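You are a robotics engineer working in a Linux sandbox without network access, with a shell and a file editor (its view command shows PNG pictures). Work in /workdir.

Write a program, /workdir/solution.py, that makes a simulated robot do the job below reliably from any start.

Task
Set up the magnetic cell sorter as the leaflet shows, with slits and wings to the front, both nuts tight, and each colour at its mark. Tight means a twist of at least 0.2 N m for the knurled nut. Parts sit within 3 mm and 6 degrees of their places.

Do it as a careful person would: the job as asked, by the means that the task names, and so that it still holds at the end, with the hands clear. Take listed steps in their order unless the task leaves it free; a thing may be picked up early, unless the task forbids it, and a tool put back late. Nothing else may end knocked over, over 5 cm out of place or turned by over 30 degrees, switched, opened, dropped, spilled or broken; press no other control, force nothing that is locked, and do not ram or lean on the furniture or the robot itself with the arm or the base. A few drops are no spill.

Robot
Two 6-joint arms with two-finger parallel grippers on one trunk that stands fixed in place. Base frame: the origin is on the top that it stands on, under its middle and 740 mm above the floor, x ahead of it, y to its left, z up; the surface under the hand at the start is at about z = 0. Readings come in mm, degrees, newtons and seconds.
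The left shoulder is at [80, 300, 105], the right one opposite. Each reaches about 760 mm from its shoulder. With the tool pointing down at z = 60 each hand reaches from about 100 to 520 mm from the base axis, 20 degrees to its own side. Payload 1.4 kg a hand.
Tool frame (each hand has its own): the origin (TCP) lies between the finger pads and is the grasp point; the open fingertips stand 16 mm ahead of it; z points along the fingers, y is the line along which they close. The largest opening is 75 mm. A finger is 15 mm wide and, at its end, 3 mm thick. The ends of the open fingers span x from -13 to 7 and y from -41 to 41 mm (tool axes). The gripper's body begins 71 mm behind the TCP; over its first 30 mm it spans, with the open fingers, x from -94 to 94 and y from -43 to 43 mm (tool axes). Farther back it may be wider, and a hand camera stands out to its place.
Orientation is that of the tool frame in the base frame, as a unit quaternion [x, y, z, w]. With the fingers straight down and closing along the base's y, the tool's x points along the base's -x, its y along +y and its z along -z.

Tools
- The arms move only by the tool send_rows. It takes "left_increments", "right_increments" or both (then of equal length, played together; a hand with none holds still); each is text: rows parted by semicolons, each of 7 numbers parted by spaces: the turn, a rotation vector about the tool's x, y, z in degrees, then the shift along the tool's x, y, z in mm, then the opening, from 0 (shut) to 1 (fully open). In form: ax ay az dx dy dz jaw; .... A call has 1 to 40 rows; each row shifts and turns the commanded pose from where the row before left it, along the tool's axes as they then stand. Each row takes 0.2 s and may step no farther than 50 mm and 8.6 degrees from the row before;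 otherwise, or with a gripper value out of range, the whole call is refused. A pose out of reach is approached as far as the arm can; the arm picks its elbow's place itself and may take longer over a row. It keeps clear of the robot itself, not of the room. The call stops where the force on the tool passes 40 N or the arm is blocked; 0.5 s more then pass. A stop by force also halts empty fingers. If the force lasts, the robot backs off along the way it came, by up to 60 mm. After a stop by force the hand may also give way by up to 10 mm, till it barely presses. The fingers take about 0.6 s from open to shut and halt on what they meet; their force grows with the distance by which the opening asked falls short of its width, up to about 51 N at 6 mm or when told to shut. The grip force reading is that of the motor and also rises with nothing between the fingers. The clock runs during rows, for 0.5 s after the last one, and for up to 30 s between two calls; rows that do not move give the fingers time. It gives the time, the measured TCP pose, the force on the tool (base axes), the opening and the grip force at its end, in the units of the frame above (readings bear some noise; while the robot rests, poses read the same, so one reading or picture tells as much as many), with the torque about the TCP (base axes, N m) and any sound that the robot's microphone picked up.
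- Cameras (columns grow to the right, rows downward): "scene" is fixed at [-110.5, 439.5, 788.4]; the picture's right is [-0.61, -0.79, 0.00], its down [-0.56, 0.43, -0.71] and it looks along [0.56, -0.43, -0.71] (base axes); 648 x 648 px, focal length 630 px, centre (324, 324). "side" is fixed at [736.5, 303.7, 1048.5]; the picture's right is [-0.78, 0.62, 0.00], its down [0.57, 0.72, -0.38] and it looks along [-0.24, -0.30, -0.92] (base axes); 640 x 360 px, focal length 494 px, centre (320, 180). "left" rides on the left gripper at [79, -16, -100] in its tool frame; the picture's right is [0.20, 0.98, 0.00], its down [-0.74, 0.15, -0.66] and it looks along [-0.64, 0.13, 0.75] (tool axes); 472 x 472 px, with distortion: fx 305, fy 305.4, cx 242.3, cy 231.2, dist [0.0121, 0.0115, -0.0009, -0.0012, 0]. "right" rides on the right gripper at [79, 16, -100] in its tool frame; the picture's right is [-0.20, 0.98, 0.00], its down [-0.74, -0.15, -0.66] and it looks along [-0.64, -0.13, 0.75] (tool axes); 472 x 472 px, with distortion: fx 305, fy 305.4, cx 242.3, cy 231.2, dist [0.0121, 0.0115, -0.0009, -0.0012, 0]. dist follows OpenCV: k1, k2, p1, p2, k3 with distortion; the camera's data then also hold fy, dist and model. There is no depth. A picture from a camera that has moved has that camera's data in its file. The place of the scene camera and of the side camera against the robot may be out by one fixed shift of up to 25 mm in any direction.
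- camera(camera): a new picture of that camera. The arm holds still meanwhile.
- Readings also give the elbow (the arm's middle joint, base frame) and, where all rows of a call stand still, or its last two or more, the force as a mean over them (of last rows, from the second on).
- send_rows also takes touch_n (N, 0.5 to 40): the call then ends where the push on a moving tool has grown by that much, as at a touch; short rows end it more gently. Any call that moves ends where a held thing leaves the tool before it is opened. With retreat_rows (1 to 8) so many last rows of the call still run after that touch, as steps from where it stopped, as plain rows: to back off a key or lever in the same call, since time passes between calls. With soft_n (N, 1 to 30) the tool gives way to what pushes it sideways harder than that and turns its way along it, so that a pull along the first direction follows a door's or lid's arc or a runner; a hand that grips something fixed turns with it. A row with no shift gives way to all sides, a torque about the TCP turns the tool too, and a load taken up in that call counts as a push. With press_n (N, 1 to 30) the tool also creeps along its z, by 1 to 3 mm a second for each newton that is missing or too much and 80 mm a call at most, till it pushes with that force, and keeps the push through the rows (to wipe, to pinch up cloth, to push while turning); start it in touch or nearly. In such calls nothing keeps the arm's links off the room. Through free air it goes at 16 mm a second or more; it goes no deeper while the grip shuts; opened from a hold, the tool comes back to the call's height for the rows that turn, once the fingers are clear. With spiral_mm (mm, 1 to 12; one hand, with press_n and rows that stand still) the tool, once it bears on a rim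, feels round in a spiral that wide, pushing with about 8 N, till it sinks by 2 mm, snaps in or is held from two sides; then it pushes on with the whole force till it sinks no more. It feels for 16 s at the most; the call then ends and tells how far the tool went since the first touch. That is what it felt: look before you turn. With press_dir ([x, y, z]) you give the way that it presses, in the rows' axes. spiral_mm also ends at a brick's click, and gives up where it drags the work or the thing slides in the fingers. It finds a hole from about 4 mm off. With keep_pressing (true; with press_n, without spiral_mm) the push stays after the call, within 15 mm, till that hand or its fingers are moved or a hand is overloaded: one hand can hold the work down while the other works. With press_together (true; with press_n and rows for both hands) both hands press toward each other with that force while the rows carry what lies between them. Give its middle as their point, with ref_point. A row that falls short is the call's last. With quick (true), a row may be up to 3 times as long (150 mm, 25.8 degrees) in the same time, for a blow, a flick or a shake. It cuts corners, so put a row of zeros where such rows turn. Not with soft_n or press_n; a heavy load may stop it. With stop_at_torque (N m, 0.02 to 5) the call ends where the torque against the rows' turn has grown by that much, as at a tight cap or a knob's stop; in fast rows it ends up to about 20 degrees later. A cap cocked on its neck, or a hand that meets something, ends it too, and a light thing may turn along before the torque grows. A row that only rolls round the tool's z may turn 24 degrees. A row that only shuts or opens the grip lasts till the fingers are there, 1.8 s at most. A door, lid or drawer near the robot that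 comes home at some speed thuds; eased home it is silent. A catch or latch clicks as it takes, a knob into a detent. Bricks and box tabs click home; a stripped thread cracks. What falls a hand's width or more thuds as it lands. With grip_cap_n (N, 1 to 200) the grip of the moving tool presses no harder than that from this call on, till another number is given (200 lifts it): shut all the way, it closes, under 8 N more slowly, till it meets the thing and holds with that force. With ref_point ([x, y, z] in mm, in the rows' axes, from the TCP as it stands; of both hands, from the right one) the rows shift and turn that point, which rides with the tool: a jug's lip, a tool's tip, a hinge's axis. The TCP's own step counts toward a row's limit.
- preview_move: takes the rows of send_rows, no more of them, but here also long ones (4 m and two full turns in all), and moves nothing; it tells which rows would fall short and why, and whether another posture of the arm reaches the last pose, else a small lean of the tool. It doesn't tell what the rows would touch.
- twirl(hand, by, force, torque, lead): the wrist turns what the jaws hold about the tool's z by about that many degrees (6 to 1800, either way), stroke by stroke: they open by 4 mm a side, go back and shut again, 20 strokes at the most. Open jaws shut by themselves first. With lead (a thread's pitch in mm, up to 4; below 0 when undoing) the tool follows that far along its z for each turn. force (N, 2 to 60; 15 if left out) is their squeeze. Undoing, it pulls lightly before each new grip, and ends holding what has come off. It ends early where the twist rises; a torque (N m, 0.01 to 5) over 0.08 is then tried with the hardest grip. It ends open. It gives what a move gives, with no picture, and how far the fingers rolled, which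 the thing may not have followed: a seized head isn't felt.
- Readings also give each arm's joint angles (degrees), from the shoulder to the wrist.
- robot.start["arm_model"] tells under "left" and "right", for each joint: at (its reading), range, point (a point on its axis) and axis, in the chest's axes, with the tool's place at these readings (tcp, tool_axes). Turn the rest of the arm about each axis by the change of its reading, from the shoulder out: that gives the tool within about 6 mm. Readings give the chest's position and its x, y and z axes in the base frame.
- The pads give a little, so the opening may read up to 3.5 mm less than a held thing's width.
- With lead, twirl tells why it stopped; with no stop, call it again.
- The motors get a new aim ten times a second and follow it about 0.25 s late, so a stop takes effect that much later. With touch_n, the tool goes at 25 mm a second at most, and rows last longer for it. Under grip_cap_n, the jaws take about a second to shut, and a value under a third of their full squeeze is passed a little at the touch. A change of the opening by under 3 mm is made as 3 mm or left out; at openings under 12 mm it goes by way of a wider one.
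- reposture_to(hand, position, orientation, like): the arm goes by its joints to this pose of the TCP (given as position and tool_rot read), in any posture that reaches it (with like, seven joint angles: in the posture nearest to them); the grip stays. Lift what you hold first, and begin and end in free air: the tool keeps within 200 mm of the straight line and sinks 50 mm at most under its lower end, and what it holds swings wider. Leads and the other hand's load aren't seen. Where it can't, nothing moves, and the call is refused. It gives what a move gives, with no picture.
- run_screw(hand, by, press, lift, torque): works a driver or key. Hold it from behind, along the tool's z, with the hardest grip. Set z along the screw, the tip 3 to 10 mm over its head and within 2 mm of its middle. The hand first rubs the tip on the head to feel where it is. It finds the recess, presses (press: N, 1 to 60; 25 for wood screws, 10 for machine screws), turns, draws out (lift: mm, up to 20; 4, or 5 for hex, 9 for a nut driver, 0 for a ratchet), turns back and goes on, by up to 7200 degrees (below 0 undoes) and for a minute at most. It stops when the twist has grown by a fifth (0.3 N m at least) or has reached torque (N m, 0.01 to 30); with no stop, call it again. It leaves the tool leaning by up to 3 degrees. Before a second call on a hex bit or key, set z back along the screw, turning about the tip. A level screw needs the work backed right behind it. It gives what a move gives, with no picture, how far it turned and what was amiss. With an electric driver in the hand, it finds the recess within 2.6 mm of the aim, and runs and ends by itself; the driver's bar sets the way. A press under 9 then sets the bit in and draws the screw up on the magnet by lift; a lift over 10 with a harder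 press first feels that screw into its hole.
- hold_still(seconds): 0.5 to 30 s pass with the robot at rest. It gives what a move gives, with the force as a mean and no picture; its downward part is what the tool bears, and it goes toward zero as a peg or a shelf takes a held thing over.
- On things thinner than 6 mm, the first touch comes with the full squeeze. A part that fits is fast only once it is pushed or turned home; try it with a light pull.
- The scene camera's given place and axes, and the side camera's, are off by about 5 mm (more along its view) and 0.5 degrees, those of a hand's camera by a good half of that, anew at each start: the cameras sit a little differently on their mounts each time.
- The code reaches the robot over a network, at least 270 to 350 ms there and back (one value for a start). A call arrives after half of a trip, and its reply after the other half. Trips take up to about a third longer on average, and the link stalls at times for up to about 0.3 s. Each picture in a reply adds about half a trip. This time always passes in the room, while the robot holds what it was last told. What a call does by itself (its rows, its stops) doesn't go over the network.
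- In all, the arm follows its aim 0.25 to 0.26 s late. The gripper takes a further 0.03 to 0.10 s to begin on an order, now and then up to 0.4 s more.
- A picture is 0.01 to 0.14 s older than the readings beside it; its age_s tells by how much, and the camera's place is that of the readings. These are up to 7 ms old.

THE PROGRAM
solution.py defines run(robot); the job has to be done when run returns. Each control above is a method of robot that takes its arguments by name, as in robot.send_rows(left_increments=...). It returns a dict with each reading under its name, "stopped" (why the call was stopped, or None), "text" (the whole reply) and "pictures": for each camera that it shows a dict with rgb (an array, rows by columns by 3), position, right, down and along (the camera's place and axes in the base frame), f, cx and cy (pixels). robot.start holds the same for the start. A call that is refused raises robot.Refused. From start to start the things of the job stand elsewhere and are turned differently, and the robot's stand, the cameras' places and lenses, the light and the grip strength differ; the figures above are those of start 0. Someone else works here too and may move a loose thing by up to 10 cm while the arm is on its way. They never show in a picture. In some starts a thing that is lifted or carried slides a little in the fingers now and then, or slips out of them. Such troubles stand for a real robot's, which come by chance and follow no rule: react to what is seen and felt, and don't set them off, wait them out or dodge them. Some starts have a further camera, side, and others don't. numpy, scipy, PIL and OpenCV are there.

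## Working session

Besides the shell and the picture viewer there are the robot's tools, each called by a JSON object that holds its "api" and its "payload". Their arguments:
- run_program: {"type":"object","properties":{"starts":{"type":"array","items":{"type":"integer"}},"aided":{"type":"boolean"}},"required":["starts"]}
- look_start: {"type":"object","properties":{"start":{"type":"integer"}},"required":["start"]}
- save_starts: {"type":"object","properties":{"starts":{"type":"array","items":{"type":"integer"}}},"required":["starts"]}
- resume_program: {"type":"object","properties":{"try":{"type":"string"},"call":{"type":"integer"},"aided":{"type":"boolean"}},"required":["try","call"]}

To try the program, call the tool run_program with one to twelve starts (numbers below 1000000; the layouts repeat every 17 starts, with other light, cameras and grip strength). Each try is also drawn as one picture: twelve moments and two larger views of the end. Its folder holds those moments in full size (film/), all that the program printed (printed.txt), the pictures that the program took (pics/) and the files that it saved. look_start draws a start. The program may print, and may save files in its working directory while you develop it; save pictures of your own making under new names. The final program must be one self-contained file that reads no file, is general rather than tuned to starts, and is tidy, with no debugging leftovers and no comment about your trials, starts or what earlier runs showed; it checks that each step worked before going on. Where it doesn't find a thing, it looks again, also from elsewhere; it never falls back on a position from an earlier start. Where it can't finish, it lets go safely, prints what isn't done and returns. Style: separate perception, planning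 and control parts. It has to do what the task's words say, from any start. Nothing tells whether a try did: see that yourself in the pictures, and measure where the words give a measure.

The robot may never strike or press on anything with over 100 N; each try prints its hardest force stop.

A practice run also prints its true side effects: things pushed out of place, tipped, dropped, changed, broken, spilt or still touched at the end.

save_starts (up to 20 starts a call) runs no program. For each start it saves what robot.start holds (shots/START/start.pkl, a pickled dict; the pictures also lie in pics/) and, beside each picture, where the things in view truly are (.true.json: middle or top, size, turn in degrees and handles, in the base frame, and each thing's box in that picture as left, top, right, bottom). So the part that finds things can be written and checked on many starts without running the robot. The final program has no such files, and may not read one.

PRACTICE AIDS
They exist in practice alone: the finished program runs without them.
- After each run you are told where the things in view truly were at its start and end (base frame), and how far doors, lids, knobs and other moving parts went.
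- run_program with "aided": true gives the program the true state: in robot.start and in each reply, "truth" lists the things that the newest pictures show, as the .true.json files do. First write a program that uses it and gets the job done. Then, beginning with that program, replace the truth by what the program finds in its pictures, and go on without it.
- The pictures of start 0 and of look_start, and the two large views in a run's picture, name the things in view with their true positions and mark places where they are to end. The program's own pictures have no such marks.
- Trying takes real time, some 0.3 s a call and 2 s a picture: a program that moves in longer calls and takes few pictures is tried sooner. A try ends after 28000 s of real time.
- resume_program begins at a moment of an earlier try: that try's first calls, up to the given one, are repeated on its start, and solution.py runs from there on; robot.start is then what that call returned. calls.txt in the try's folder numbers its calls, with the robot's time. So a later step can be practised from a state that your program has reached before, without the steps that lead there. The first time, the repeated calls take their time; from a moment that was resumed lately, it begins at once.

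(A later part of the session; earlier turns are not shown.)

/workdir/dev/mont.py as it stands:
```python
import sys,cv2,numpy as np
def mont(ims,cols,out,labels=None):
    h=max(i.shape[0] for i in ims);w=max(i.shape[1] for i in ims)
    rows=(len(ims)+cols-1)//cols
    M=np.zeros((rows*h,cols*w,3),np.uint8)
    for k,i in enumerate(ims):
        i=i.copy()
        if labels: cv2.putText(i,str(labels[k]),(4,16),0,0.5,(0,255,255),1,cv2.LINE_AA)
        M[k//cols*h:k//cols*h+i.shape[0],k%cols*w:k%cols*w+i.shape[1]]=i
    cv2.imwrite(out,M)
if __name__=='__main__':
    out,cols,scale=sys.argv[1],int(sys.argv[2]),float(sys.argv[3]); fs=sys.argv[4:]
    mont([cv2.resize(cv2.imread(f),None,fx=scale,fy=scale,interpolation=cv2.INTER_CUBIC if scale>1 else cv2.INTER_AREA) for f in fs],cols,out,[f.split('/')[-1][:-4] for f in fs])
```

{"api": "run_program", "payload": {"starts": [17,20,22,23,24,25,27,28,30,31,32,33], "aided": true}}

```text
start 17: the program ran to its end; ended at 1646 s after 885 calls; force stops 0; side effects: none; picture: runs/024_start17/film.png
truly, at the start (base frame, mm): sorter stand middle [425.0, 128.0, 77.0], turned -73.0 degrees; collecting rack middle [677.0, 92.0, 18.0], turned -120.0 degrees; magnet bar middle [551.0, -29.0, 15.0], turned 91.0 degrees; collecting tube middle [166.0, 109.0, 42.0], turned 172.0 degrees; separation column middle [242.0, 34.0, 52.0], turned -163.0 degrees; cell strainer middle [262.0, 232.0, 14.0], turned -66.0 degrees; collecting tube middle [253.0, 96.0, 42.0], turned 172.0 degrees; separation column middle [200.0, 21.0, 52.0], turned -163.0 degrees; cell strainer middle [442.0, -107.0, 14.0], turned -176.0 degrees; collecting tube middle [122.0, 115.0, 42.0], turned 172.0 degrees; separation column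 middle [158.0, 9.0, 52.0], turned -163.0 degrees; cell strainer middle [334.0, -90.0, 14.0], turned -155.0 degrees; collecting tube middle [209.0, 102.0, 42.0], turned 172.0 degrees; separation column middle [116.0, -4.0, 52.0], turned -163.0 degrees; cell strainer middle [65.0, -173.0, 11.0], turned 142.0 degrees; knurled nut middle [701.0, -124.0, 8.0], turned -166.0 degrees
truly, at the end (base frame, mm): sorter stand middle [370.0, 96.0, 77.0], turned -104.0 degrees; collecting rack middle [367.0, 96.0, 31.0], turned -104.0 degrees; magnet bar middle [371.0, 96.0, 127.0], turned -104.0 degrees; collecting tube middle [381.0, 154.0, 56.0], turned 122.0 degrees; separation column middle [348.0, 39.0, 144.0], turned -103.0 degrees; cell strainer middle [262.0, 232.0, 14.0], turned -66.0 degrees; collecting tube middle [372.0, 115.0, 56.0], turned 173.0 degrees; separation column middle [357.0, 78.0, 144.0], turned -103.0 degrees; cell strainer middle [442.0, -107.0, 14.0], turned -176.0 degrees; collecting tube middle [363.0, 77.0, 56.0], turned 151.0 degrees; separation column middle [367.0, 117.0, 144.0], turned -105.0 degrees; cell strainer middle [334.0, -90.0, 14.0], turned -155.0 degrees; collecting tube middle [353.0, 37.0, 56.0], turned -148.0 degrees; separation column middle [377.0, 156.0, 144.0], turned -105.0 degrees; cell strainer middle [65.0, -173.0, 11.0], turned 142.0 degrees; knurled nut middle [403.0, 189.0, 150.0], turned -52.0 degrees
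[303] Trouble: the bar does not go into its seat.
[306] Putting the bar back.
[823] Trouble: out of reach.
[829] Trouble: out of reach.
[835] Trouble: out of reach.
[841] Trouble: out of reach.
[847] Trouble: out of reach.
[853] Trouble: out of reach.
[859] Trouble: out of reach.
[865] Trouble: out of reach.
[871] Trouble: out of reach.
[877] Trouble: out of reach.
[883] Giving up: out of reach.
[885] Trouble: out of reach.
[885] Not done: strainer 4, strainer 3, strainer 2, strainer 1.
calls 885 time 1646 cpu 87

start 20: the program ran to its end; ended at 1800 s after 942 calls; force stops 0; side effects: none; picture: runs/024_start20/film.png
truly, at the start (base frame, mm): sorter stand middle [509.0, -5.0, 77.0], turned 85.0 degrees; collecting rack middle [519.0, 256.0, 18.0], turned 178.0 degrees; magnet bar middle [765.0, 37.0, 15.0], turned 175.0 degrees; collecting tube middle [313.0, 86.0, 42.0], turned -178.0 degrees; separation column middle [286.0, 10.0, 52.0], turned -170.0 degrees; cell strainer middle [76.0, -50.0, 14.0], turned 39.0 degrees; collecting tube middle [401.0, 89.0, 42.0], turned -178.0 degrees; separation column middle [243.0, 2.0, 52.0], turned -170.0 degrees; cell strainer middle [403.0, -138.0, 14.0], turned 84.0 degrees; collecting tube middle [270.0, 85.0, 42.0], turned -178.0 degrees; separation column middle [200.0, -6.0, 52.0], turned -170.0 degrees; cell strainer middle [189.0, 135.0, 14.0], turned -46.0 degrees; collecting tube middle [357.0, 88.0, 42.0], turned -178.0 degrees; separation column middle [156.0, -14.0, 52.0], turned -170.0 degrees; cell strainer middle [376.0, 162.0, 14.0], turned 117.0 degrees; knurled nut middle [637.0, -36.0, 8.0], turned -171.0 degrees
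truly, at the end (base frame, mm): sorter stand middle [366.0, -158.0, 77.0], turned 65.0 degrees; collecting rack middle [368.0, -159.0, 31.0], turned 65.0 degrees; magnet bar middle [365.0, -157.0, 127.0], turned 65.0 degrees; collecting tube middle [342.0, -213.0, 56.0], turned 168.0 degrees; separation column middle [398.0, -106.0, 144.0], turned 64.0 degrees; cell strainer middle [343.0, -212.0, 193.0], turned -106.0 degrees; collecting tube middle [359.0, -177.0, 56.0], turned 153.0 degrees; separation column middle [381.0, -142.0, 144.0], turned 64.0 degrees; cell strainer middle [359.0, -176.0, 193.0], turned 62.0 degrees; collecting tube middle [377.0, -141.0, 56.0], turned -162.0 degrees; separation column middle [364.0, -178.0, 144.0], turned 64.0 degrees; cell strainer middle [376.0, -139.0, 193.0], turned -87.0 degrees; collecting tube middle [393.0, -105.0, 56.0], turned 124.0 degrees; separation column middle [347.0, -215.0, 144.0], turned 64.0 degrees; cell strainer middle [393.0, -103.0, 193.0], turned 62.0 degrees; knurled nut middle [398.0, -65.0, 150.0], turned -127.0 degrees
[40] Trouble: stopped in row 8 (left hand): the arm was blocked (hand on something outside); the commanded pose is now the measured one.
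[58] Trouble: stopped in row 9 (left hand): the arm was blocked (hand on something outside); the commanded pose is now the measured one.
[93] Trouble: stopped in row 8 (left hand): the arm was blocked (hand on something outside); the commanded pose is now the measured one.
[130] Trouble: the fingers met 0 mm in place of 22 mm.
[180] Trouble: the stand is not where it was expected.
[851] Trouble: the hand has met something on its way to the grip.
[942] The sorter is set up.
calls 942 time 1800 cpu 114

start 22: the program ran to its end; ended at 2631 s after 1352 calls; force stops 0; side effects: none; picture: runs/024_start22/film.png
truly, at the start (base frame, mm): sorter stand middle [499.0, 155.0, 77.0], turned 115.0 degrees; collecting rack middle [447.0, -124.0, 18.0], turned -153.0 degrees; magnet bar middle [791.0, 61.0, 15.0], turned -80.0 degrees; collecting tube middle [255.0, 74.0, 42.0], turned -170.0 degrees; separation column middle [251.0, -1.0, 52.0], turned -180.0 degrees; cell strainer middle [366.0, -39.0, 14.0], turned 96.0 degrees; collecting tube middle [341.0, 90.0, 42.0], turned -170.0 degrees; separation column middle [207.0, -1.0, 52.0], turned -180.0 degrees; cell strainer middle [356.0, 146.0, 14.0], turned 127.0 degrees; collecting tube middle [211.0, 66.0, 42.0], turned -170.0 degrees; separation column middle [163.0, -1.0, 52.0], turned -180.0 degrees; cell strainer middle [489.0, -39.0, 14.0], turned 5.0 degrees; collecting tube middle [298.0, 82.0, 42.0], turned -170.0 degrees; separation column middle [119.0, -1.0, 52.0], turned -180.0 degrees; cell strainer middle [207.0, 182.0, 14.0], turned 164.0 degrees; knurled nut middle [751.0, -144.0, 8.0], turned -170.0 degrees
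truly, at the end (base frame, mm): sorter stand middle [341.0, 154.0, 77.0], turned 128.0 degrees; collecting rack middle [343.0, 156.0, 31.0], turned -52.0 degrees; magnet bar middle [341.0, 154.0, 127.0], turned 128.0 degrees; collecting tube middle [381.0, 109.0, 56.0], turned -172.0 degrees; separation column middle [386.0, 111.0, 144.0], turned 128.0 degrees; cell strainer middle [382.0, 108.0, 193.0], turned 134.0 degrees; collecting tube middle [356.0, 140.0, 56.0], turned -172.0 degrees; separation column middle [361.0, 143.0, 144.0], turned 128.0 degrees; cell strainer middle [357.0, 140.0, 193.0], turned -164.0 degrees; collecting tube middle [332.0, 172.0, 56.0], turned -114.0 degrees; separation column middle [312.0, 207.0, 144.0], turned 127.0 degrees; cell strainer middle [332.0, 172.0, 193.0], turned 14.0 degrees; collecting tube middle [307.0, 203.0, 56.0], turned -160.0 degrees; separation column middle [337.0, 175.0, 144.0], turned 128.0 degrees; cell strainer middle [309.0, 204.0, 193.0], turned 112.0 degrees; knurled nut middle [273.0, 225.0, 150.0], turned -56.0 degrees
[41] Trouble: stopped in row 8 (left hand): the arm was blocked (hand on something outside); the commanded pose is now the measured one.
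[59] Trouble: stopped in row 7 (left hand): the arm was blocked (hand on something outside); the commanded pose is now the measured one.
[97] Trouble: stopped in row 7 (left hand): the arm was blocked (hand on something outside); the commanded pose is now the measured one.
[312] Trouble: the stand is not where it was expected.
[461] Trouble: the green tube does not go into its seat.
[464] Putting the green tube back.
[567] Trouble: stopped in row 4 (left hand): the held thing left the tool; the commanded pose is now the measured one.
[581] Trouble: the bar is not where it was expected.
[1107] Trouble: the column does not go into its seat.
[1110] Putting the column back.
[1162] Trouble: the column does not go into its holder.
[1352] The sorter is set up.
calls 1352 time 2631 cpu 175

start 23: the program ran to its end; ended at 1747 s after 818 calls; force stops 0; side effects: none; picture: runs/024_start23/film.png
truly, at the start (base frame, mm): sorter stand middle [429.0, -162.0, 77.0], turned -101.0 degrees; collecting rack middle [589.0, 159.0, 18.0], turned -73.0 degrees; magnet bar middle [642.0, -14.0, 15.0], turned -179.0 degrees; collecting tube middle [182.0, 98.0, 42.0], turned 176.0 degrees; separation column middle [277.0, 22.0, 52.0], turned 176.0 degrees; cell strainer middle [445.0, 144.0, 14.0], turned 178.0 degrees; collecting tube middle [270.0, 92.0, 42.0], turned 176.0 degrees; separation column middle [234.0, 25.0, 52.0], turned 176.0 degrees; cell strainer middle [315.0, 270.0, 14.0], turned -172.0 degrees; collecting tube middle [138.0, 101.0, 42.0], turned 176.0 degrees; separation column middle [190.0, 28.0, 52.0], turned 176.0 degrees; cell strainer middle [398.0, 164.0, 14.0], turned 99.0 degrees; collecting tube middle [226.0, 95.0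, 42.0], turned 176.0 degrees; separation column middle [146.0, 32.0, 52.0], turned 176.0 degrees; cell strainer middle [401.0, 114.0, 14.0], turned 60.0 degrees; knurled nut middle [762.0, -93.0, 8.0], turned 172.0 degrees
truly, at the end (base frame, mm): sorter stand middle [368.0, -151.0, 77.0], turned -132.0 degrees; collecting rack middle [416.0, -260.0, 33.0], turned -141.0 degrees; magnet bar middle [255.0, -294.0, 15.0], turned 160.0 degrees; collecting tube middle [182.0, 98.0, 42.0], turned 176.0 degrees; separation column middle [277.0, 22.0, 52.0], turned 176.0 degrees; cell strainer middle [445.0, 144.0, 14.0], turned 178.0 degrees; collecting tube middle [270.0, 92.0, 42.0], turned 176.0 degrees; separation column middle [234.0, 25.0, 52.0], turned 176.0 degrees; cell strainer middle [315.0, 270.0, 14.0], turned -172.0 degrees; collecting tube middle [138.0, 101.0, 42.0], turned 176.0 degrees; separation column middle [190.0, 28.0, 52.0], turned 176.0 degrees; cell strainer middle [398.0, 164.0, 14.0], turned 99.0 degrees; collecting tube middle [226.0, 95.0, 42.0], turned 176.0 degrees; separation column middle [146.0, 32.0, 52.0], turned 176.0 degrees; cell strainer middle [401.0, 114.0, 14.0], turned 60.0 degrees; knurled nut middle [668.0, -111.0, 8.0], turned 172.0 degrees
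[41] Trouble: there is no free way.
[42] Putting the bar back.
[174] Trouble: stopped in row 7 (right hand): the held thing left the tool; the commanded pose is now the measured one.
[207] Trouble: the rack is not where it was expected.
[221] Trouble: the fingers met 0 mm in place of 38 mm.
[338] Trouble: the rack does not go into its seat.
[341] Putting the rack back.
[376] Trouble: the rack is not where it was expected.
[462] The rack does not show.
[465] Trouble: the rack is not where it was expected.
[550] The rack does not show.
[553] Trouble: the rack is not where it was expected.
[638] The rack does not show.
[641] Trouble: the rack is not where it was expected.
[728] The rack does not show.
[731] Trouble: the rack is not where it was expected.
[814] The rack does not show.
[817] Giving up: the rack is not where it was expected.
[818] Not done: rack 1, tube 1, tube 2, tube 3, tube 4, bar 1, nut 1, nut 2, column 1, column 2, column 3, column 4, strainer 1, strainer 2, strainer 3, strainer 4.
calls 818 time 1747 cpu 272

start 24: the program ran to its end; ended at 2213 s after 1126 calls; force stops 0; side effects: none; picture: runs/024_start24/film.png
truly, at the start (base frame, mm): sorter stand middle [520.0, -20.0, 77.0], turned -174.0 degrees; collecting rack middle [730.0, 97.0, 18.0], turned -113.0 degrees; magnet bar middle [531.0, 189.0, 15.0], turned -79.0 degrees; collecting tube middle [259.0, 100.0, 42.0], turned 165.0 degrees; separation column middle [351.0, 18.0, 52.0], turned -179.0 degrees; cell strainer middle [119.0, 18.0, 14.0], turned 178.0 degrees; collecting tube middle [344.0, 76.0, 42.0], turned 165.0 degrees; separation column middle [307.0, 18.0, 52.0], turned -179.0 degrees; cell strainer middle [330.0, -176.0, 14.0], turned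 46.0 degrees; collecting tube middle [217.0, 111.0, 42.0], turned 165.0 degrees; separation column middle [263.0, 18.0, 52.0], turned -179.0 degrees; cell strainer middle [399.0, -193.0, 14.0], turned -167.0 degrees; collecting tube middle [302.0, 88.0, 42.0], turned 165.0 degrees; separation column middle [219.0, 17.0, 52.0], turned -179.0 degrees; cell strainer middle [350.0, -118.0, 14.0], turned -12.0 degrees; knurled nut middle [779.0, -65.0, 8.0], turned 92.0 degrees
truly, at the end (base frame, mm): sorter stand middle [419.0, 177.0, 77.0], turned 140.0 degrees; collecting rack middle [420.0, 179.0, 31.0], turned 140.0 degrees; magnet bar middle [418.0, 177.0, 127.0], turned 140.0 degrees; collecting tube middle [466.0, 141.0, 56.0], turned 132.0 degrees; separation column middle [379.0, 222.0, 144.0], turned 140.0 degrees; cell strainer middle [468.0, 141.0, 193.0], turned -101.0 degrees; collecting tube middle [436.0, 166.0, 56.0], turned -149.0 degrees; separation column middle [409.0, 196.0, 144.0], turned 140.0 degrees; cell strainer middle [437.0, 167.0, 193.0], turned 100.0 degrees; collecting tube middle [405.0, 192.0, 56.0], turned 163.0 degrees; separation column middle [440.0, 171.0, 144.0], turned 139.0 degrees; cell strainer middle [405.0, 192.0, 193.0], turned -118.0 degrees; collecting tube middle [374.0, 218.0, 56.0], turned 169.0 degrees; separation column middle [471.0, 145.0, 144.0], turned 140.0 degrees; cell strainer middle [376.0, 218.0, 193.0], turned 68.0 degrees; knurled nut middle [337.0, 232.0, 150.0], turned -55.0 degrees
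[427] Trouble: the green tube does not go into its seat.
[430] Putting the green tube back.
[771] Trouble: the nut is not where it was expected.
[1126] The sorter is set up.
calls 1126 time 2213 cpu 148

start 25: the program ran to its end; ended at 2056 s after 1069 calls; force stops 0; side effects: none; picture: runs/024_start25/film.png
truly, at the start (base frame, mm): sorter stand middle [469.0, -7.0, 77.0], turned 22.0 degrees; collecting rack middle [694.0, 74.0, 18.0], turned -44.0 degrees; magnet bar middle [514.0, 261.0, 15.0], turned -29.0 degrees; collecting tube middle [203.0, 100.0, 42.0], turned -180.0 degrees; separation column middle [279.0, -1.0, 52.0], turned -176.0 degrees; cell strainer middle [471.0, -165.0, 14.0], turned 66.0 degrees; collecting tube middle [291.0, 100.0, 42.0], turned -180.0 degrees; separation column middle [235.0, -4.0, 52.0], turned -176.0 degrees; cell strainer middle [89.0, -161.0, 14.0], turned -45.0 degrees; collecting tube middle [159.0, 100.0, 42.0], turned -180.0 degrees; separation column middle [192.0, -7.0, 52.0], turned -176.0 degrees; cell strainer middle [267.0, 269.0, 14.0], turned -94.0 degrees; collecting tube middle [247.0, 100.0, 42.0], turned -180.0 degrees; separation column middle [148.0, -10.0, 52.0], turned -176.0 degrees; cell strainer middle [186.0, 49.0, 14.0], turned 104.0 degrees; knurled nut middle [763.0, -39.0, 8.0], turned -179.0 degrees
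truly, at the end (base frame, mm): sorter stand middle [419.0, 168.0, 77.0], turned 134.0 degrees; collecting rack middle [420.0, 170.0, 31.0], turned -46.0 degrees; magnet bar middle [418.0, 168.0, 127.0], turned 134.0 degrees; collecting tube middle [461.0, 126.0, 56.0], turned 95.0 degrees; separation column middle [438.0, 160.0, 144.0], turned 134.0 degrees; cell strainer middle [462.0, 127.0, 193.0], turned 93.0 degrees; collecting tube middle [434.0, 156.0, 56.0], turned -166.0 degrees; separation column middle [466.0, 130.0, 144.0], turned 134.0 degrees; cell strainer middle [434.0, 157.0, 193.0], turned 73.0 degrees; collecting tube middle [406.0, 184.0, 56.0], turned -149.0 degrees; separation column middle [383.0, 217.0, 144.0], turned 134.0 degrees; cell strainer middle [407.0, 184.0, 193.0], turned -155.0 degrees; collecting tube middle [378.0, 213.0, 56.0], turned -166.0 degrees; separation column middle [411.0, 188.0, 144.0], turned 134.0 degrees; cell strainer middle [380.0, 214.0, 193.0], turned 175.0 degrees; knurled nut middle [343.0, 232.0, 150.0], turned -102.0 degrees
[242] Trouble: the green tube does not go into its seat.
[245] Putting the green tube back.
[1069] The sorter is set up.
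calls 1069 time 2056 cpu 112

start 27: the program ran to its end; ended at 1556 s after 733 calls; force stops 0; side effects: none; picture: runs/024_start27/film.png
truly, at the start (base frame, mm): sorter stand middle [717.0, 105.0, 77.0], turned 111.0 degrees; collecting rack middle [470.0, -14.0, 18.0], turned 2.0 degrees; magnet bar middle [640.0, -144.0, 15.0], turned -179.0 degrees; collecting tube middle [212.0, 130.0, 42.0], turned 160.0 degrees; separation column middle [261.0, 23.0, 52.0], turned 180.0 degrees; cell strainer middle [500.0, 168.0, 14.0], turned -172.0 degrees; collecting tube middle [295.0, 100.0, 42.0], turned 160.0 degrees; separation column middle [217.0, 24.0, 52.0], turned 180.0 degrees; cell strainer middle [169.0, 253.0, 14.0], turned 35.0 degrees; collecting tube middle [171.0, 145.0, 42.0], turned 160.0 degrees; separation column middle [173.0, 24.0, 52.0], turned 180.0 degrees; cell strainer middle [384.0, 211.0, 14.0], turned 146.0 degrees; collecting tube middle [253.0, 115.0, 42.0], turned 160.0 degrees; separation column middle [129.0, 24.0, 52.0], turned 180.0 degrees; cell strainer middle [100.0, -144.0, 14.0], turned -54.0 degrees; knurled nut middle [733.0, -79.0, 8.0], turned -150.0 degrees
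truly, at the end (base frame, mm): sorter stand middle [406.0, -23.0, 77.0], turned -109.0 degrees; collecting rack middle [402.0, -22.0, 31.0], turned 71.0 degrees; magnet bar middle [406.0, -23.0, 127.0], turned -109.0 degrees; collecting tube middle [422.0, 34.0, 56.0], turned -109.0 degrees; separation column middle [261.0, 23.0, 52.0], turned 180.0 degrees; cell strainer middle [204.0, -202.0, 14.0], turned 104.0 degrees; collecting tube middle [409.0, -3.0, 56.0], turned 131.0 degrees; separation column middle [217.0, 24.0, 52.0], turned 180.0 degrees; cell strainer middle [169.0, 253.0, 14.0], turned 35.0 degrees; collecting tube middle [396.0, -41.0, 56.0], turned 131.0 degrees; separation column middle [173.0, 24.0, 52.0], turned 180.0 degrees; cell strainer middle [384.0, 211.0, 14.0], turned 146.0 degrees; collecting tube middle [382.0, -79.0, 56.0], turned -130.0 degrees; separation column middle [129.0, 24.0, 52.0], turned 180.0 degrees; cell strainer middle [267.0, 221.0, 14.0], turned -24.0 degrees; knurled nut middle [658.0, -69.0, 8.0], turned -110.0 degrees
[589] Trouble: stopped in row 5 (right hand): the held thing left the tool; the commanded pose is now the measured one.
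[602] Trouble: the nut is not where it was expected.
[610] Trouble: no nut can be brought to its seat.
[653] Trouble: no nut can be brought to its seat.
[662] Trouble: no nut can be brought to its seat.
[671] Trouble: no nut can be brought to its seat.
[680] Trouble: no nut can be brought to its seat.
[689] Trouble: no nut can be brought to its seat.
[715] Trouble: no nut can be brought to its seat.
[724] Trouble: no nut can be brought to its seat.
[732] Giving up: no nut can be brought to its seat.
[733] Not done: nut 2, column 2, column 1, column 3, column 4, strainer 2, strainer 1, strainer 3, strainer 4.
calls 733 time 1556 cpu 205

start 28: the program ran to its end; ended at 1984 s after 1005 calls; force stops 0; side effects: none; picture: runs/024_start28/film.png
truly, at the start (base frame, mm): sorter stand middle [470.0, -23.0, 77.0], turned -180.0 degrees; collecting rack middle [729.0, 70.0, 18.0], turned -69.0 degrees; magnet bar middle [479.0, 209.0, 15.0], turned -68.0 degrees; collecting tube middle [276.0, 187.0, 42.0], turned -174.0 degrees; separation column middle [238.0, 30.0, 52.0], turned -164.0 degrees; cell strainer middle [538.0, -124.0, 14.0], turned -167.0 degrees; collecting tube middle [363.0, 196.0, 42.0], turned -174.0 degrees; separation column middle [196.0, 17.0, 52.0], turned -164.0 degrees; cell strainer middle [359.0, 75.0, 14.0], turned 98.0 degrees; collecting tube middle [232.0, 182.0, 42.0], turned -174.0 degrees; separation column middle [154.0, 5.0, 52.0], turned -164.0 degrees; cell strainer middle [586.0, -128.0, 14.0], turned 138.0 degrees; collecting tube middle [320.0, 191.0, 42.0], turned -174.0 degrees; separation column middle [112.0, -7.0, 52.0], turned -164.0 degrees; cell strainer middle [286.0, -262.0, 14.0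], turned -127.0 degrees; knurled nut middle [724.0, -113.0, 8.0], turned -121.0 degrees
truly, at the end (base frame, mm): sorter stand middle [440.0, 16.0, 77.0], turned -110.0 degrees; collecting rack middle [437.0, 18.0, 31.0], turned -110.0 degrees; magnet bar middle [440.0, 16.0, 127.0], turned -110.0 degrees; collecting tube middle [457.0, 74.0, 56.0], turned 142.0 degrees; separation column middle [425.0, 0.0, 144.0], turned -111.0 degrees; cell strainer middle [459.0, 74.0, 193.0], turned -142.0 degrees; collecting tube middle [444.0, 36.0, 56.0], turned 130.0 degrees; separation column middle [439.0, 37.0, 144.0], turned -111.0 degrees; cell strainer middle [443.0, 35.0, 193.0], turned 93.0 degrees; collecting tube middle [430.0, -1.0, 56.0], turned 162.0 degrees; separation column middle [453.0, 75.0, 144.0], turned -109.0 degrees; cell strainer middle [430.0, -2.0, 193.0], turned 163.0 degrees; collecting tube middle [417.0, -39.0, 56.0], turned 143.0 degrees; separation column middle [412.0, -37.0, 144.0], turned -111.0 degrees; cell strainer middle [417.0, -39.0, 193.0], turned -147.0 degrees; knurled nut middle [483.0, 105.0, 150.0], turned -141.0 degrees
[573] Trouble: the hand has met something on its way to the grip.
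[1005] The sorter is set up.
calls 1005 time 1983 cpu 120

start 30: the program ran to its end; ended at 1409 s after 734 calls; force stops 0; side effects: none; picture: runs/024_start30/film.png
truly, at the start (base frame, mm): sorter stand middle [359.0, -177.0, 77.0], turned -7.0 degrees; collecting rack middle [102.0, -144.0, 18.0], turned -22.0 degrees; magnet bar middle [163.0, 85.0, 15.0], turned -150.0 degrees; collecting tube middle [201.0, -493.0, 42.0], turned -68.0 degrees; separation column middle [296.0, -354.0, 52.0], turned -96.0 degrees; cell strainer middle [415.0, -322.0, 14.0], turned -68.0 degrees; collecting tube middle [168.0, -411.0, 42.0], turned -68.0 degrees; separation column middle [291.0, -397.0, 52.0], turned -96.0 degrees; cell strainer middle [80.0, -584.0, 14.0], turned 86.0 degrees; collecting tube middle [217.0, -534.0, 42.0], turned -68.0 degrees; separation column middle [287.0, -441.0, 52.0], turned -96.0 degrees; cell strainer middle [519.0, -317.0, 14.0], turned 61.0 degrees; collecting tube middle [184.0, -452.0, 42.0], turned -68.0 degrees; separation column middle [282.0, -485.0, 52.0], turned -96.0 degrees; cell strainer middle [457.0, -472.0, 14.0], turned 73.0 degrees; knurled nut middle [360.0, 65.0, 8.0], turned -89.0 degrees
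truly, at the end (base frame, mm): sorter stand middle [359.0, -177.0, 77.0], turned -6.0 degrees; collecting rack middle [359.0, -178.0, 31.0], turned 174.0 degrees; magnet bar middle [360.0, -176.0, 127.0], turned -7.0 degrees; collecting tube middle [299.0, -171.0, 56.0], turned -31.0 degrees; separation column middle [419.0, -190.0, 144.0], turned -7.0 degrees; cell strainer middle [300.0, -171.0, 193.0], turned -20.0 degrees; collecting tube middle [339.0, -176.0, 56.0], turned -59.0 degrees; separation column middle [379.0, -186.0, 144.0], turned -7.0 degrees; cell strainer middle [341.0, -176.0, 193.0], turned -160.0 degrees; collecting tube middle [379.0, -180.0, 56.0], turned 24.0 degrees; separation column middle [339.0, -181.0, 144.0], turned -8.0 degrees; cell strainer middle [380.0, -180.0, 193.0], turned 90.0 degrees; collecting tube middle [418.0, -185.0, 56.0], turned -44.0 degrees; separation column middle [299.0, -176.0, 144.0], turned -6.0 degrees; cell strainer middle [420.0, -184.0, 193.0], turned 134.0 degrees; knurled nut middle [458.0, -177.0, 150.0], turned -121.0 degrees
[211] Trouble: the fingers met 0 mm in place of 26 mm.
[734] The sorter is set up.
calls 734 time 1409 cpu 68

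start 31: the program ran to its end; ended at 1188 s after 589 calls; force stops 0; side effects: none; picture: runs/024_start31/film.png
truly, at the start (base frame, mm): sorter stand middle [457.0, -168.0, 77.0], turned -94.0 degrees; collecting rack middle [783.0, 50.0, 18.0], turned 159.0 degrees; magnet bar middle [543.0, 153.0, 15.0], turned -40.0 degrees; collecting tube middle [197.0, 186.0, 42.0], turned 143.0 degrees; separation column middle [349.0, -11.0, 52.0], turned 172.0 degrees; cell strainer middle [344.0, -90.0, 14.0], turned -27.0 degrees; collecting tube middle [267.0, 133.0, 42.0], turned 143.0 degrees; separation column middle [306.0, -5.0, 52.0], turned 172.0 degrees; cell strainer middle [156.0, 43.0, 14.0], turned 37.0 degrees; collecting tube middle [162.0, 213.0, 42.0], turned 143.0 degrees; separation column middle [262.0, 1.0, 52.0], turned 172.0 degrees; cell strainer middle [157.0, 302.0, 14.0], turned 27.0 degrees; collecting tube middle [232.0, 159.0, 42.0], turned 143.0 degrees; separation column middle [218.0, 7.0, 52.0], turned 172.0 degrees; cell strainer middle [384.0, 73.0, 14.0], turned -144.0 degrees; knurled nut middle [702.0, -95.0, 8.0], turned 161.0 degrees
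truly, at the end (base frame, mm): sorter stand middle [412.0, -240.0, 77.0], turned -161.0 degrees; collecting rack middle [410.0, -239.0, 31.0], turned 19.0 degrees; magnet bar middle [412.0, -241.0, 127.0], turned -161.0 degrees; collecting tube middle [467.0, -220.0, 56.0], turned 77.0 degrees; separation column middle [349.0, -11.0, 52.0], turned 172.0 degrees; cell strainer middle [344.0, -90.0, 14.0], turned -27.0 degrees; collecting tube middle [430.0, -232.0, 56.0], turned 94.0 degrees; separation column middle [306.0, -5.0, 52.0], turned 172.0 degrees; cell strainer middle [156.0, 43.0, 14.0], turned 37.0 degrees; collecting tube middle [392.0, -245.0, 56.0], turned 91.0 degrees; separation column middle [262.0, 1.0, 52.0], turned 172.0 degrees; cell strainer middle [179.0, 252.0, 14.0], turned 23.0 degrees; collecting tube middle [354.0, -259.0, 56.0], turned 46.0 degrees; separation column middle [218.0, 7.0, 52.0], turned 172.0 degrees; cell strainer middle [384.0, 73.0, 14.0], turned -144.0 degrees; knurled nut middle [596.0, -126.0, 11.0], turned 146.0 degrees
[328] Trouble: the nut is not where it was expected.
[505] Trouble: no nut can be brought to its seat.
[513] Trouble: no nut can be brought to its seat.
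[521] Trouble: no nut can be brought to its seat.
[529] Trouble: no nut can be brought to its seat.
[538] Trouble: no nut can be brought to its seat.
[546] Trouble: no nut can be brought to its seat.
[555] Trouble: no nut can be brought to its seat.
[563] Trouble: no nut can be brought to its seat.
[571] Trouble: no nut can be brought to its seat.
[579] Trouble: no nut can be brought to its seat.
[588] Giving up: no nut can be brought to its seat.
[589] Not done: nut 2, column 1, column 2, column 3, column 4, strainer 1, strainer 2, strainer 3, strainer 4.
calls 589 time 1188 cpu 131

start 32: the program ran to its end; ended at 1274 s after 644 calls; force stops 0; side effects: none; picture: runs/024_start32/film.png
truly, at the start (base frame, mm): sorter stand middle [398.0, -68.0, 77.0], turned 179.0 degrees; collecting rack middle [520.0, 94.0, 18.0], turned 102.0 degrees; magnet bar middle [726.0, -11.0, 15.0], turned -168.0 degrees; collecting tube middle [195.0, 161.0, 42.0], turned -168.0 degrees; separation column middle [231.0, 4.0, 52.0], turned -176.0 degrees; cell strainer middle [9.0, -114.0, 14.0], turned 162.0 degrees; collecting tube middle [281.0, 180.0, 42.0], turned -168.0 degrees; separation column middle [187.0, 2.0, 52.0], turned -176.0 degrees; cell strainer middle [208.0, 66.0, 14.0], turned 0.0 degrees; collecting tube middle [152.0, 152.0, 42.0], turned -168.0 degrees; separation column middle [143.0, -1.0, 52.0], turned -176.0 degrees; cell strainer middle [393.0, 134.0, 14.0], turned 130.0 degrees; collecting tube middle [238.0, 170.0, 42.0], turned -168.0 degrees; separation column middle [99.0, -4.0, 52.0], turned -176.0 degrees; cell strainer middle [191.0, -185.0, 14.0], turned 11.0 degrees; knurled nut middle [678.0, -129.0, 8.0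], turned 165.0 degrees
truly, at the end (base frame, mm): sorter stand middle [405.0, -191.0, 77.0], turned -148.0 degrees; collecting rack middle [404.0, -189.0, 31.0], turned -148.0 degrees; magnet bar middle [405.0, -192.0, 127.0], turned -148.0 degrees; collecting tube middle [454.0, -157.0, 56.0], turned 168.0 degrees; separation column middle [231.0, 4.0, 52.0], turned -176.0 degrees; cell strainer middle [9.0, -114.0, 14.0], turned 162.0 degrees; collecting tube middle [422.0, -179.0, 56.0], turned -180.0 degrees; separation column middle [187.0, 2.0, 52.0], turned -176.0 degrees; collecting tube middle [388.0, -200.0, 56.0], turned 137.0 degrees; separation column middle [143.0, -1.0, 52.0], turned -176.0 degrees; cell strainer middle [393.0, 134.0, 14.0], turned 130.0 degrees; collecting tube middle [354.0, -222.0, 56.0], turned 105.0 degrees; separation column middle [99.0, -4.0, 52.0], turned -176.0 degrees; cell strainer middle [191.0, -185.0, 14.0], turned 11.0 degrees; knurled nut middle [615.0, -135.0, 11.0], turned 137.0 degrees; knurled nut middle [494.0, -148.0, 150.0], turned -124.0 degrees
[38] Trouble: stopped in row 8 (right hand): the arm was blocked (hand on something outside); the commanded pose is now the measured one.
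[203] Trouble: the hand has met something on its way to the grip.
[294] Trouble: the hand has met something on its way to the grip.
[340] Trouble: the hand has met something on its way to the grip.
[561] Trouble: no nut can be brought to its seat.
[569] Trouble: no nut can be brought to its seat.
[578] Trouble: no nut can be brought to its seat.
[586] Trouble: no nut can be brought to its seat.
[594] Trouble: no nut can be brought to its seat.
[602] Trouble: no nut can be brought to its seat.
[610] Trouble: no nut can be brought to its seat.
[618] Trouble: no nut can be brought to its seat.
[627] Trouble: no nut can be brought to its seat.
[635] Trouble: no nut can be brought to its seat.
[643] Giving up: no nut can be brought to its seat.
[644] Not done: nut 2, column 1, column 2, column 3, column 4, strainer 1, strainer 2, strainer 3, strainer 4.
calls 644 time 1273 cpu 138

start 33: the program ran to its end; ended at 1979 s after 1016 calls; force stops 0; side effects: none; picture: runs/024_start33/film.png
truly, at the start (base frame, mm): sorter stand middle [499.0, 66.0, 77.0], turned -77.0 degrees; collecting rack middle [744.0, 140.0, 18.0], turned -173.0 degrees; magnet bar middle [762.0, 20.0, 15.0], turned 0.0 degrees; collecting tube middle [225.0, 85.0, 42.0], turned 167.0 degrees; separation column middle [296.0, -15.0, 52.0], turned 173.0 degrees; cell strainer middle [189.0, 202.0, 14.0], turned 31.0 degrees; collecting tube middle [310.0, 66.0, 42.0], turned 167.0 degrees; separation column middle [252.0, -9.0, 52.0], turned 173.0 degrees; cell strainer middle [97.0, 32.0, 14.0], turned -17.0 degrees; collecting tube middle [182.0, 95.0, 42.0], turned 167.0 degrees; separation column middle [208.0, -3.0, 52.0], turned 173.0 degrees; cell strainer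 middle [292.0, -179.0, 14.0], turned 147.0 degrees; collecting tube middle [267.0, 76.0, 42.0], turned 167.0 degrees; separation column middle [165.0, 3.0, 52.0], turned 173.0 degrees; cell strainer middle [242.0, 268.0, 14.0], turned -3.0 degrees; knurled nut middle [767.0, -35.0, 8.0], turned -166.0 degrees
truly, at the end (base frame, mm): sorter stand middle [427.0, 222.0, 77.0], turned 179.0 degrees; collecting rack middle [428.0, 225.0, 31.0], turned 179.0 degrees; magnet bar middle [427.0, 221.0, 127.0], turned 178.0 degrees; collecting tube middle [488.0, 223.0, 56.0], turned 149.0 degrees; separation column middle [448.0, 230.0, 144.0], turned 178.0 degrees; cell strainer middle [488.0, 224.0, 193.0], turned 14.0 degrees; collecting tube middle [448.0, 224.0, 56.0], turned 147.0 degrees; separation column middle [408.0, 230.0, 144.0], turned 179.0 degrees; cell strainer middle [447.0, 224.0, 193.0], turned 131.0 degrees; collecting tube middle [408.0, 224.0, 56.0], turned -151.0 degrees; separation column middle [368.0, 231.0, 144.0], turned 178.0 degrees; cell strainer middle [408.0, 225.0, 193.0], turned -169.0 degrees; collecting tube middle [367.0, 226.0, 56.0], turned -173.0 degrees; separation column middle [488.0, 229.0, 144.0], turned 180.0 degrees; cell strainer middle [368.0, 225.0, 193.0], turned -80.0 degrees; knurled nut middle [329.0, 213.0, 150.0], turned -123.0 degrees
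[41] Trouble: stopped in row 8 (left hand): the arm was blocked (hand on something outside); the commanded pose is now the measured one.
[1016] The sorter is set up.
calls 1016 time 1978 cpu 107
```

```bash
cd /workdir; cat dev/lg.sh; cat dev/rp.py; dev/lg.sh 024_start17 800 840 220
```

```text
#!/bin/bash
# dev/lg.sh run from upto : log lines between calls
awk -v a=$2 -v b=$3 '{n=substr($1,2)+0; if(n>=a&&n<=b) print}' /workdir/runs/$1/log.txt | cut -c1-${4:-190}
"""replay tools: exec this; R(run) -> replies; job=replay(run,upto,frm) re-runs the program offline on the recorded replies"""
import sys,pickle,json,os,glob,time
for f in sorted(glob.glob('/workdir/src/[a-y]_*.py'))+['/workdir/dev/overlay.py']: exec(compile(open(f).read(),f,'exec'))
np.set_printoptions(precision=2,suppress=True,linewidth=200);sys.path.insert(0,'/workdir/dev')
from mont import mont
exec(open('/workdir/dev/plan.py').read())
P=builtins.print
ArmModel.mishaps=np.zeros((0,4,4))
def rdir(run): return glob.glob('/workdir/runs/'+run)[0] if '*' in run else '/workdir/runs/'+run
def R(run):
    d=rdir(run);L=[];f=open(d+'/replies.pkl','rb')
    try:
        while True: L.append(pickle.load(f))
    except EOFError: pass
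    base=int(open(d+'/resumed.txt').read().split('/st')[-1][:-4]) if os.path.exists(d+'/resumed.txt') else 0
    pics=sorted(glob.glob(d+'/pics/*.png'),key=lambda p:int(os.path.basename(p).split('_')[0]));cams=[k for k,e in enumerate(L) if e[0]=='camera']
    assert len(pics)>=len(cams),(len(pics),len(cams))
    for k,p in zip(cams,pics[len(pics)-len(cams):]):
        c=L[k][1]['camera'];assert p.endswith(c+'.png');L[k][2]['file']=p
    return {base+k:e for k,e in enumerate(L)}
def with_rgb(e):
    name,kw,r=e
    if name=='start': return dict(r,pictures={c:dict(p,rgb=cv2.imdecode(p['rgb'],1)) for c,p in r['pictures'].items()})
    if name=='camera': return dict(r,pictures={kw['camera']:dict(r['pictures'][kw['camera']],rgb=cv2.imread(r['file'])[...,::-1].copy())})
    return r
class Halt(BaseException): pass
class Player:
    class Refused(Exception): pass
    def __init__(s,L,n,upto): s.L,s.n,s.upto=L,n,upto;s.start=with_rgb(L[min(L)])
    def __getattr__(s,name):
        def call(**kw):
            s.n+=1
            if s.n>s.upto or s.n not in s.L: raise Halt()
            e=s.L[s.n]
            if e[0]!=name or e[1].get('camera')!=kw.get('camera'): P('diverged at',s.n,name,e[0]);raise Halt()
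            if 'refused' in e[2]: raise s.Refused(e[2]['refused'])
            return with_rgb(e)
        return call
VIEWS={}
wrapm(Driver,'picture',after=lambda s,v,c:VIEWS.__setitem__(TAP.n,v))
def state(run,upto):
    n=max([k for k in (int(os.path.basename(p)[2:-4]) for p in glob.glob(rdir(run)+'/st*.pkl')) if k<upto],default=0)
    return n,loads(rdir(run)+'/st%d.pkl'%n) if n else None
def replay(run,upto,frm=None,log=False):
    global TAP,JOB
    L=R(run);n=0 if frm==0 else max([k for k in (int(os.path.basename(p)[2:-4]) for p in glob.glob(rdir(run)+'/st*.pkl')) if k<(frm or upto-1)+1],default=0)
    TAP=Tap(Player(L,n,upto),False);TAP.record=False;TAP.n=n;VIEWS.clear()
    if log: TAP.log=sys.stdout
    try:
        if n: JOB=loads(rdir(run)+'/st%d.pkl'%n);JOB.drive.robot=TAP;JOB.work()
        else: _run(TAP)
    except Halt: pass
    return JOB
def shown(w,v,things,scale=2,crop=True):
    """picture with the believed outline (magenta) and matched points (green: fits, red: not)"""
    w.recall(v);im=cv2.resize(v.picture.rgb.clip(0,255).astype(np.uint8)[...,::-1],None,fx=scale,fy=scale,interpolation=cv2.INTER_CUBIC);sc=w.screens(v);txt=[];U=[]
    for t in things:
        f=w.fit(v,t,sc);txt.append('%s q%.2f n%.0f sh%.2f w%.0f su%.0f'%(t.name,f.quality,f.count,f.share,f.weight.sum(),f.surprise))
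        if hasattr(f,'residual') and len(f.residual)==len(f.points):
            for p in v.picture.project(apply(f.start,f.points[:,:3])): cv2.circle(im,tuple(((p+.5)*scale).astype(int).tolist()),0,(255,0,255),-1)
            for p,r,u in zip(f.uv,f.residual,f.used): cv2.circle(im,tuple(((p+.5)*scale).astype(int).tolist()),1,(0,255,0) if abs(r)<1 and u>.5 else (0,0,255),-1)
            U.append(f.uv)
    if crop and U:
        U=np.vstack(U)*scale;c=(U.min(0)+U.max(0))/2;h=max(np.ptp(U,axis=0).max()/2+25,60);im=cv2.getRectSubPix(im,(int(2*h),int(2*h)),tuple(c.tolist()))
    im=cv2.resize(im,(420,int(420*im.shape[0]/im.shape[1])),interpolation=cv2.INTER_AREA)
    for k,s in enumerate(txt): cv2.putText(im,s,(3,34+14*k),0,.42,(0,255,255),1,cv2.LINE_AA)
    return im
[800 1541s]   unsettled (0.8 -0.9 0.9 1.4 0.5 -0.2)
[801 1543s]   shut 15.5
[805 1550s]   look left seen 14 missed [] | column True err(10 -2 -1) yaw -0 stand None err(10 -3 0) yaw 0 (40.5 -0.1 60.3)
[813 1564s]   lower True (-0.7 1.2 2.1 0.3 0.3 0.1) F (2 0 3) q (18 4 91 62 66 -45)
[817 1569s]   look left seen 15 missed [] | column None err(9 -3 -1) yaw 1 stand True err(10 -3 0) yaw 0
[819 1572s]   look left seen 14 missed [] | column True err(10 -2 -1) yaw 1 stand True err(10 -3 0) yaw 0
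[819 1572s] >> Laying the yellow strainer down for another grip.
[819 1572s]  grasp left yellow strainer (73 -174 10) tilt 40 grip (-8 0 12) q (83 29 97 24 61 -40)
[822 1578s]   look left seen 2 missed [] | yellow strainer True err(8 -1 -1) TILT 90 stand None err(10 -3 0) yaw 0
[823 1582s] STOP out of reach
[823 1582s] >> Trouble: out of reach.
[824 1583s] STOP out of reach
[825 1584s] STOP out of reach
[826 1584s]   look scene seen 20 missed [] | yellow strainer True err(8 -1 -1) TILT 90 stand True err(10 -3 0) yaw 0
[827 1584s]   look side seen 15 missed [] | yellow strainer None err(8 -1 -1) TILT 90 stand True err(10 -3 0) yaw 0
[829 1588s] STOP out of reach
[829 1588s] >> Trouble: out of reach.
[830 1589s] STOP out of reach
[831 1590s] STOP out of reach
[832 1590s]   look scene seen 20 missed [] | yellow strainer True err(8 -1 -1) TILT 90 stand True err(10 -3 0) yaw 0
[833 1590s]   look side seen 15 missed [] | yellow strainer None err(8 -1 -1) TILT 90 stand True err(10 -3 0) yaw 0
[835 1594s] STOP out of reach
[835 1594s] >> Trouble: out of reach.
[836 1595s] STOP out of reach
[837 1596s] STOP out of reach
[838 1596s]   look scene seen 20 missed [] | yellow strainer True err(8 -1 -1) TILT 90 stand True err(10 -3 0) yaw 0
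[839 1596s]   look side seen 15 missed [] | yellow strainer None err(8 -1 -1) TILT 90 stand True err(10 -3 0) yaw 0
```

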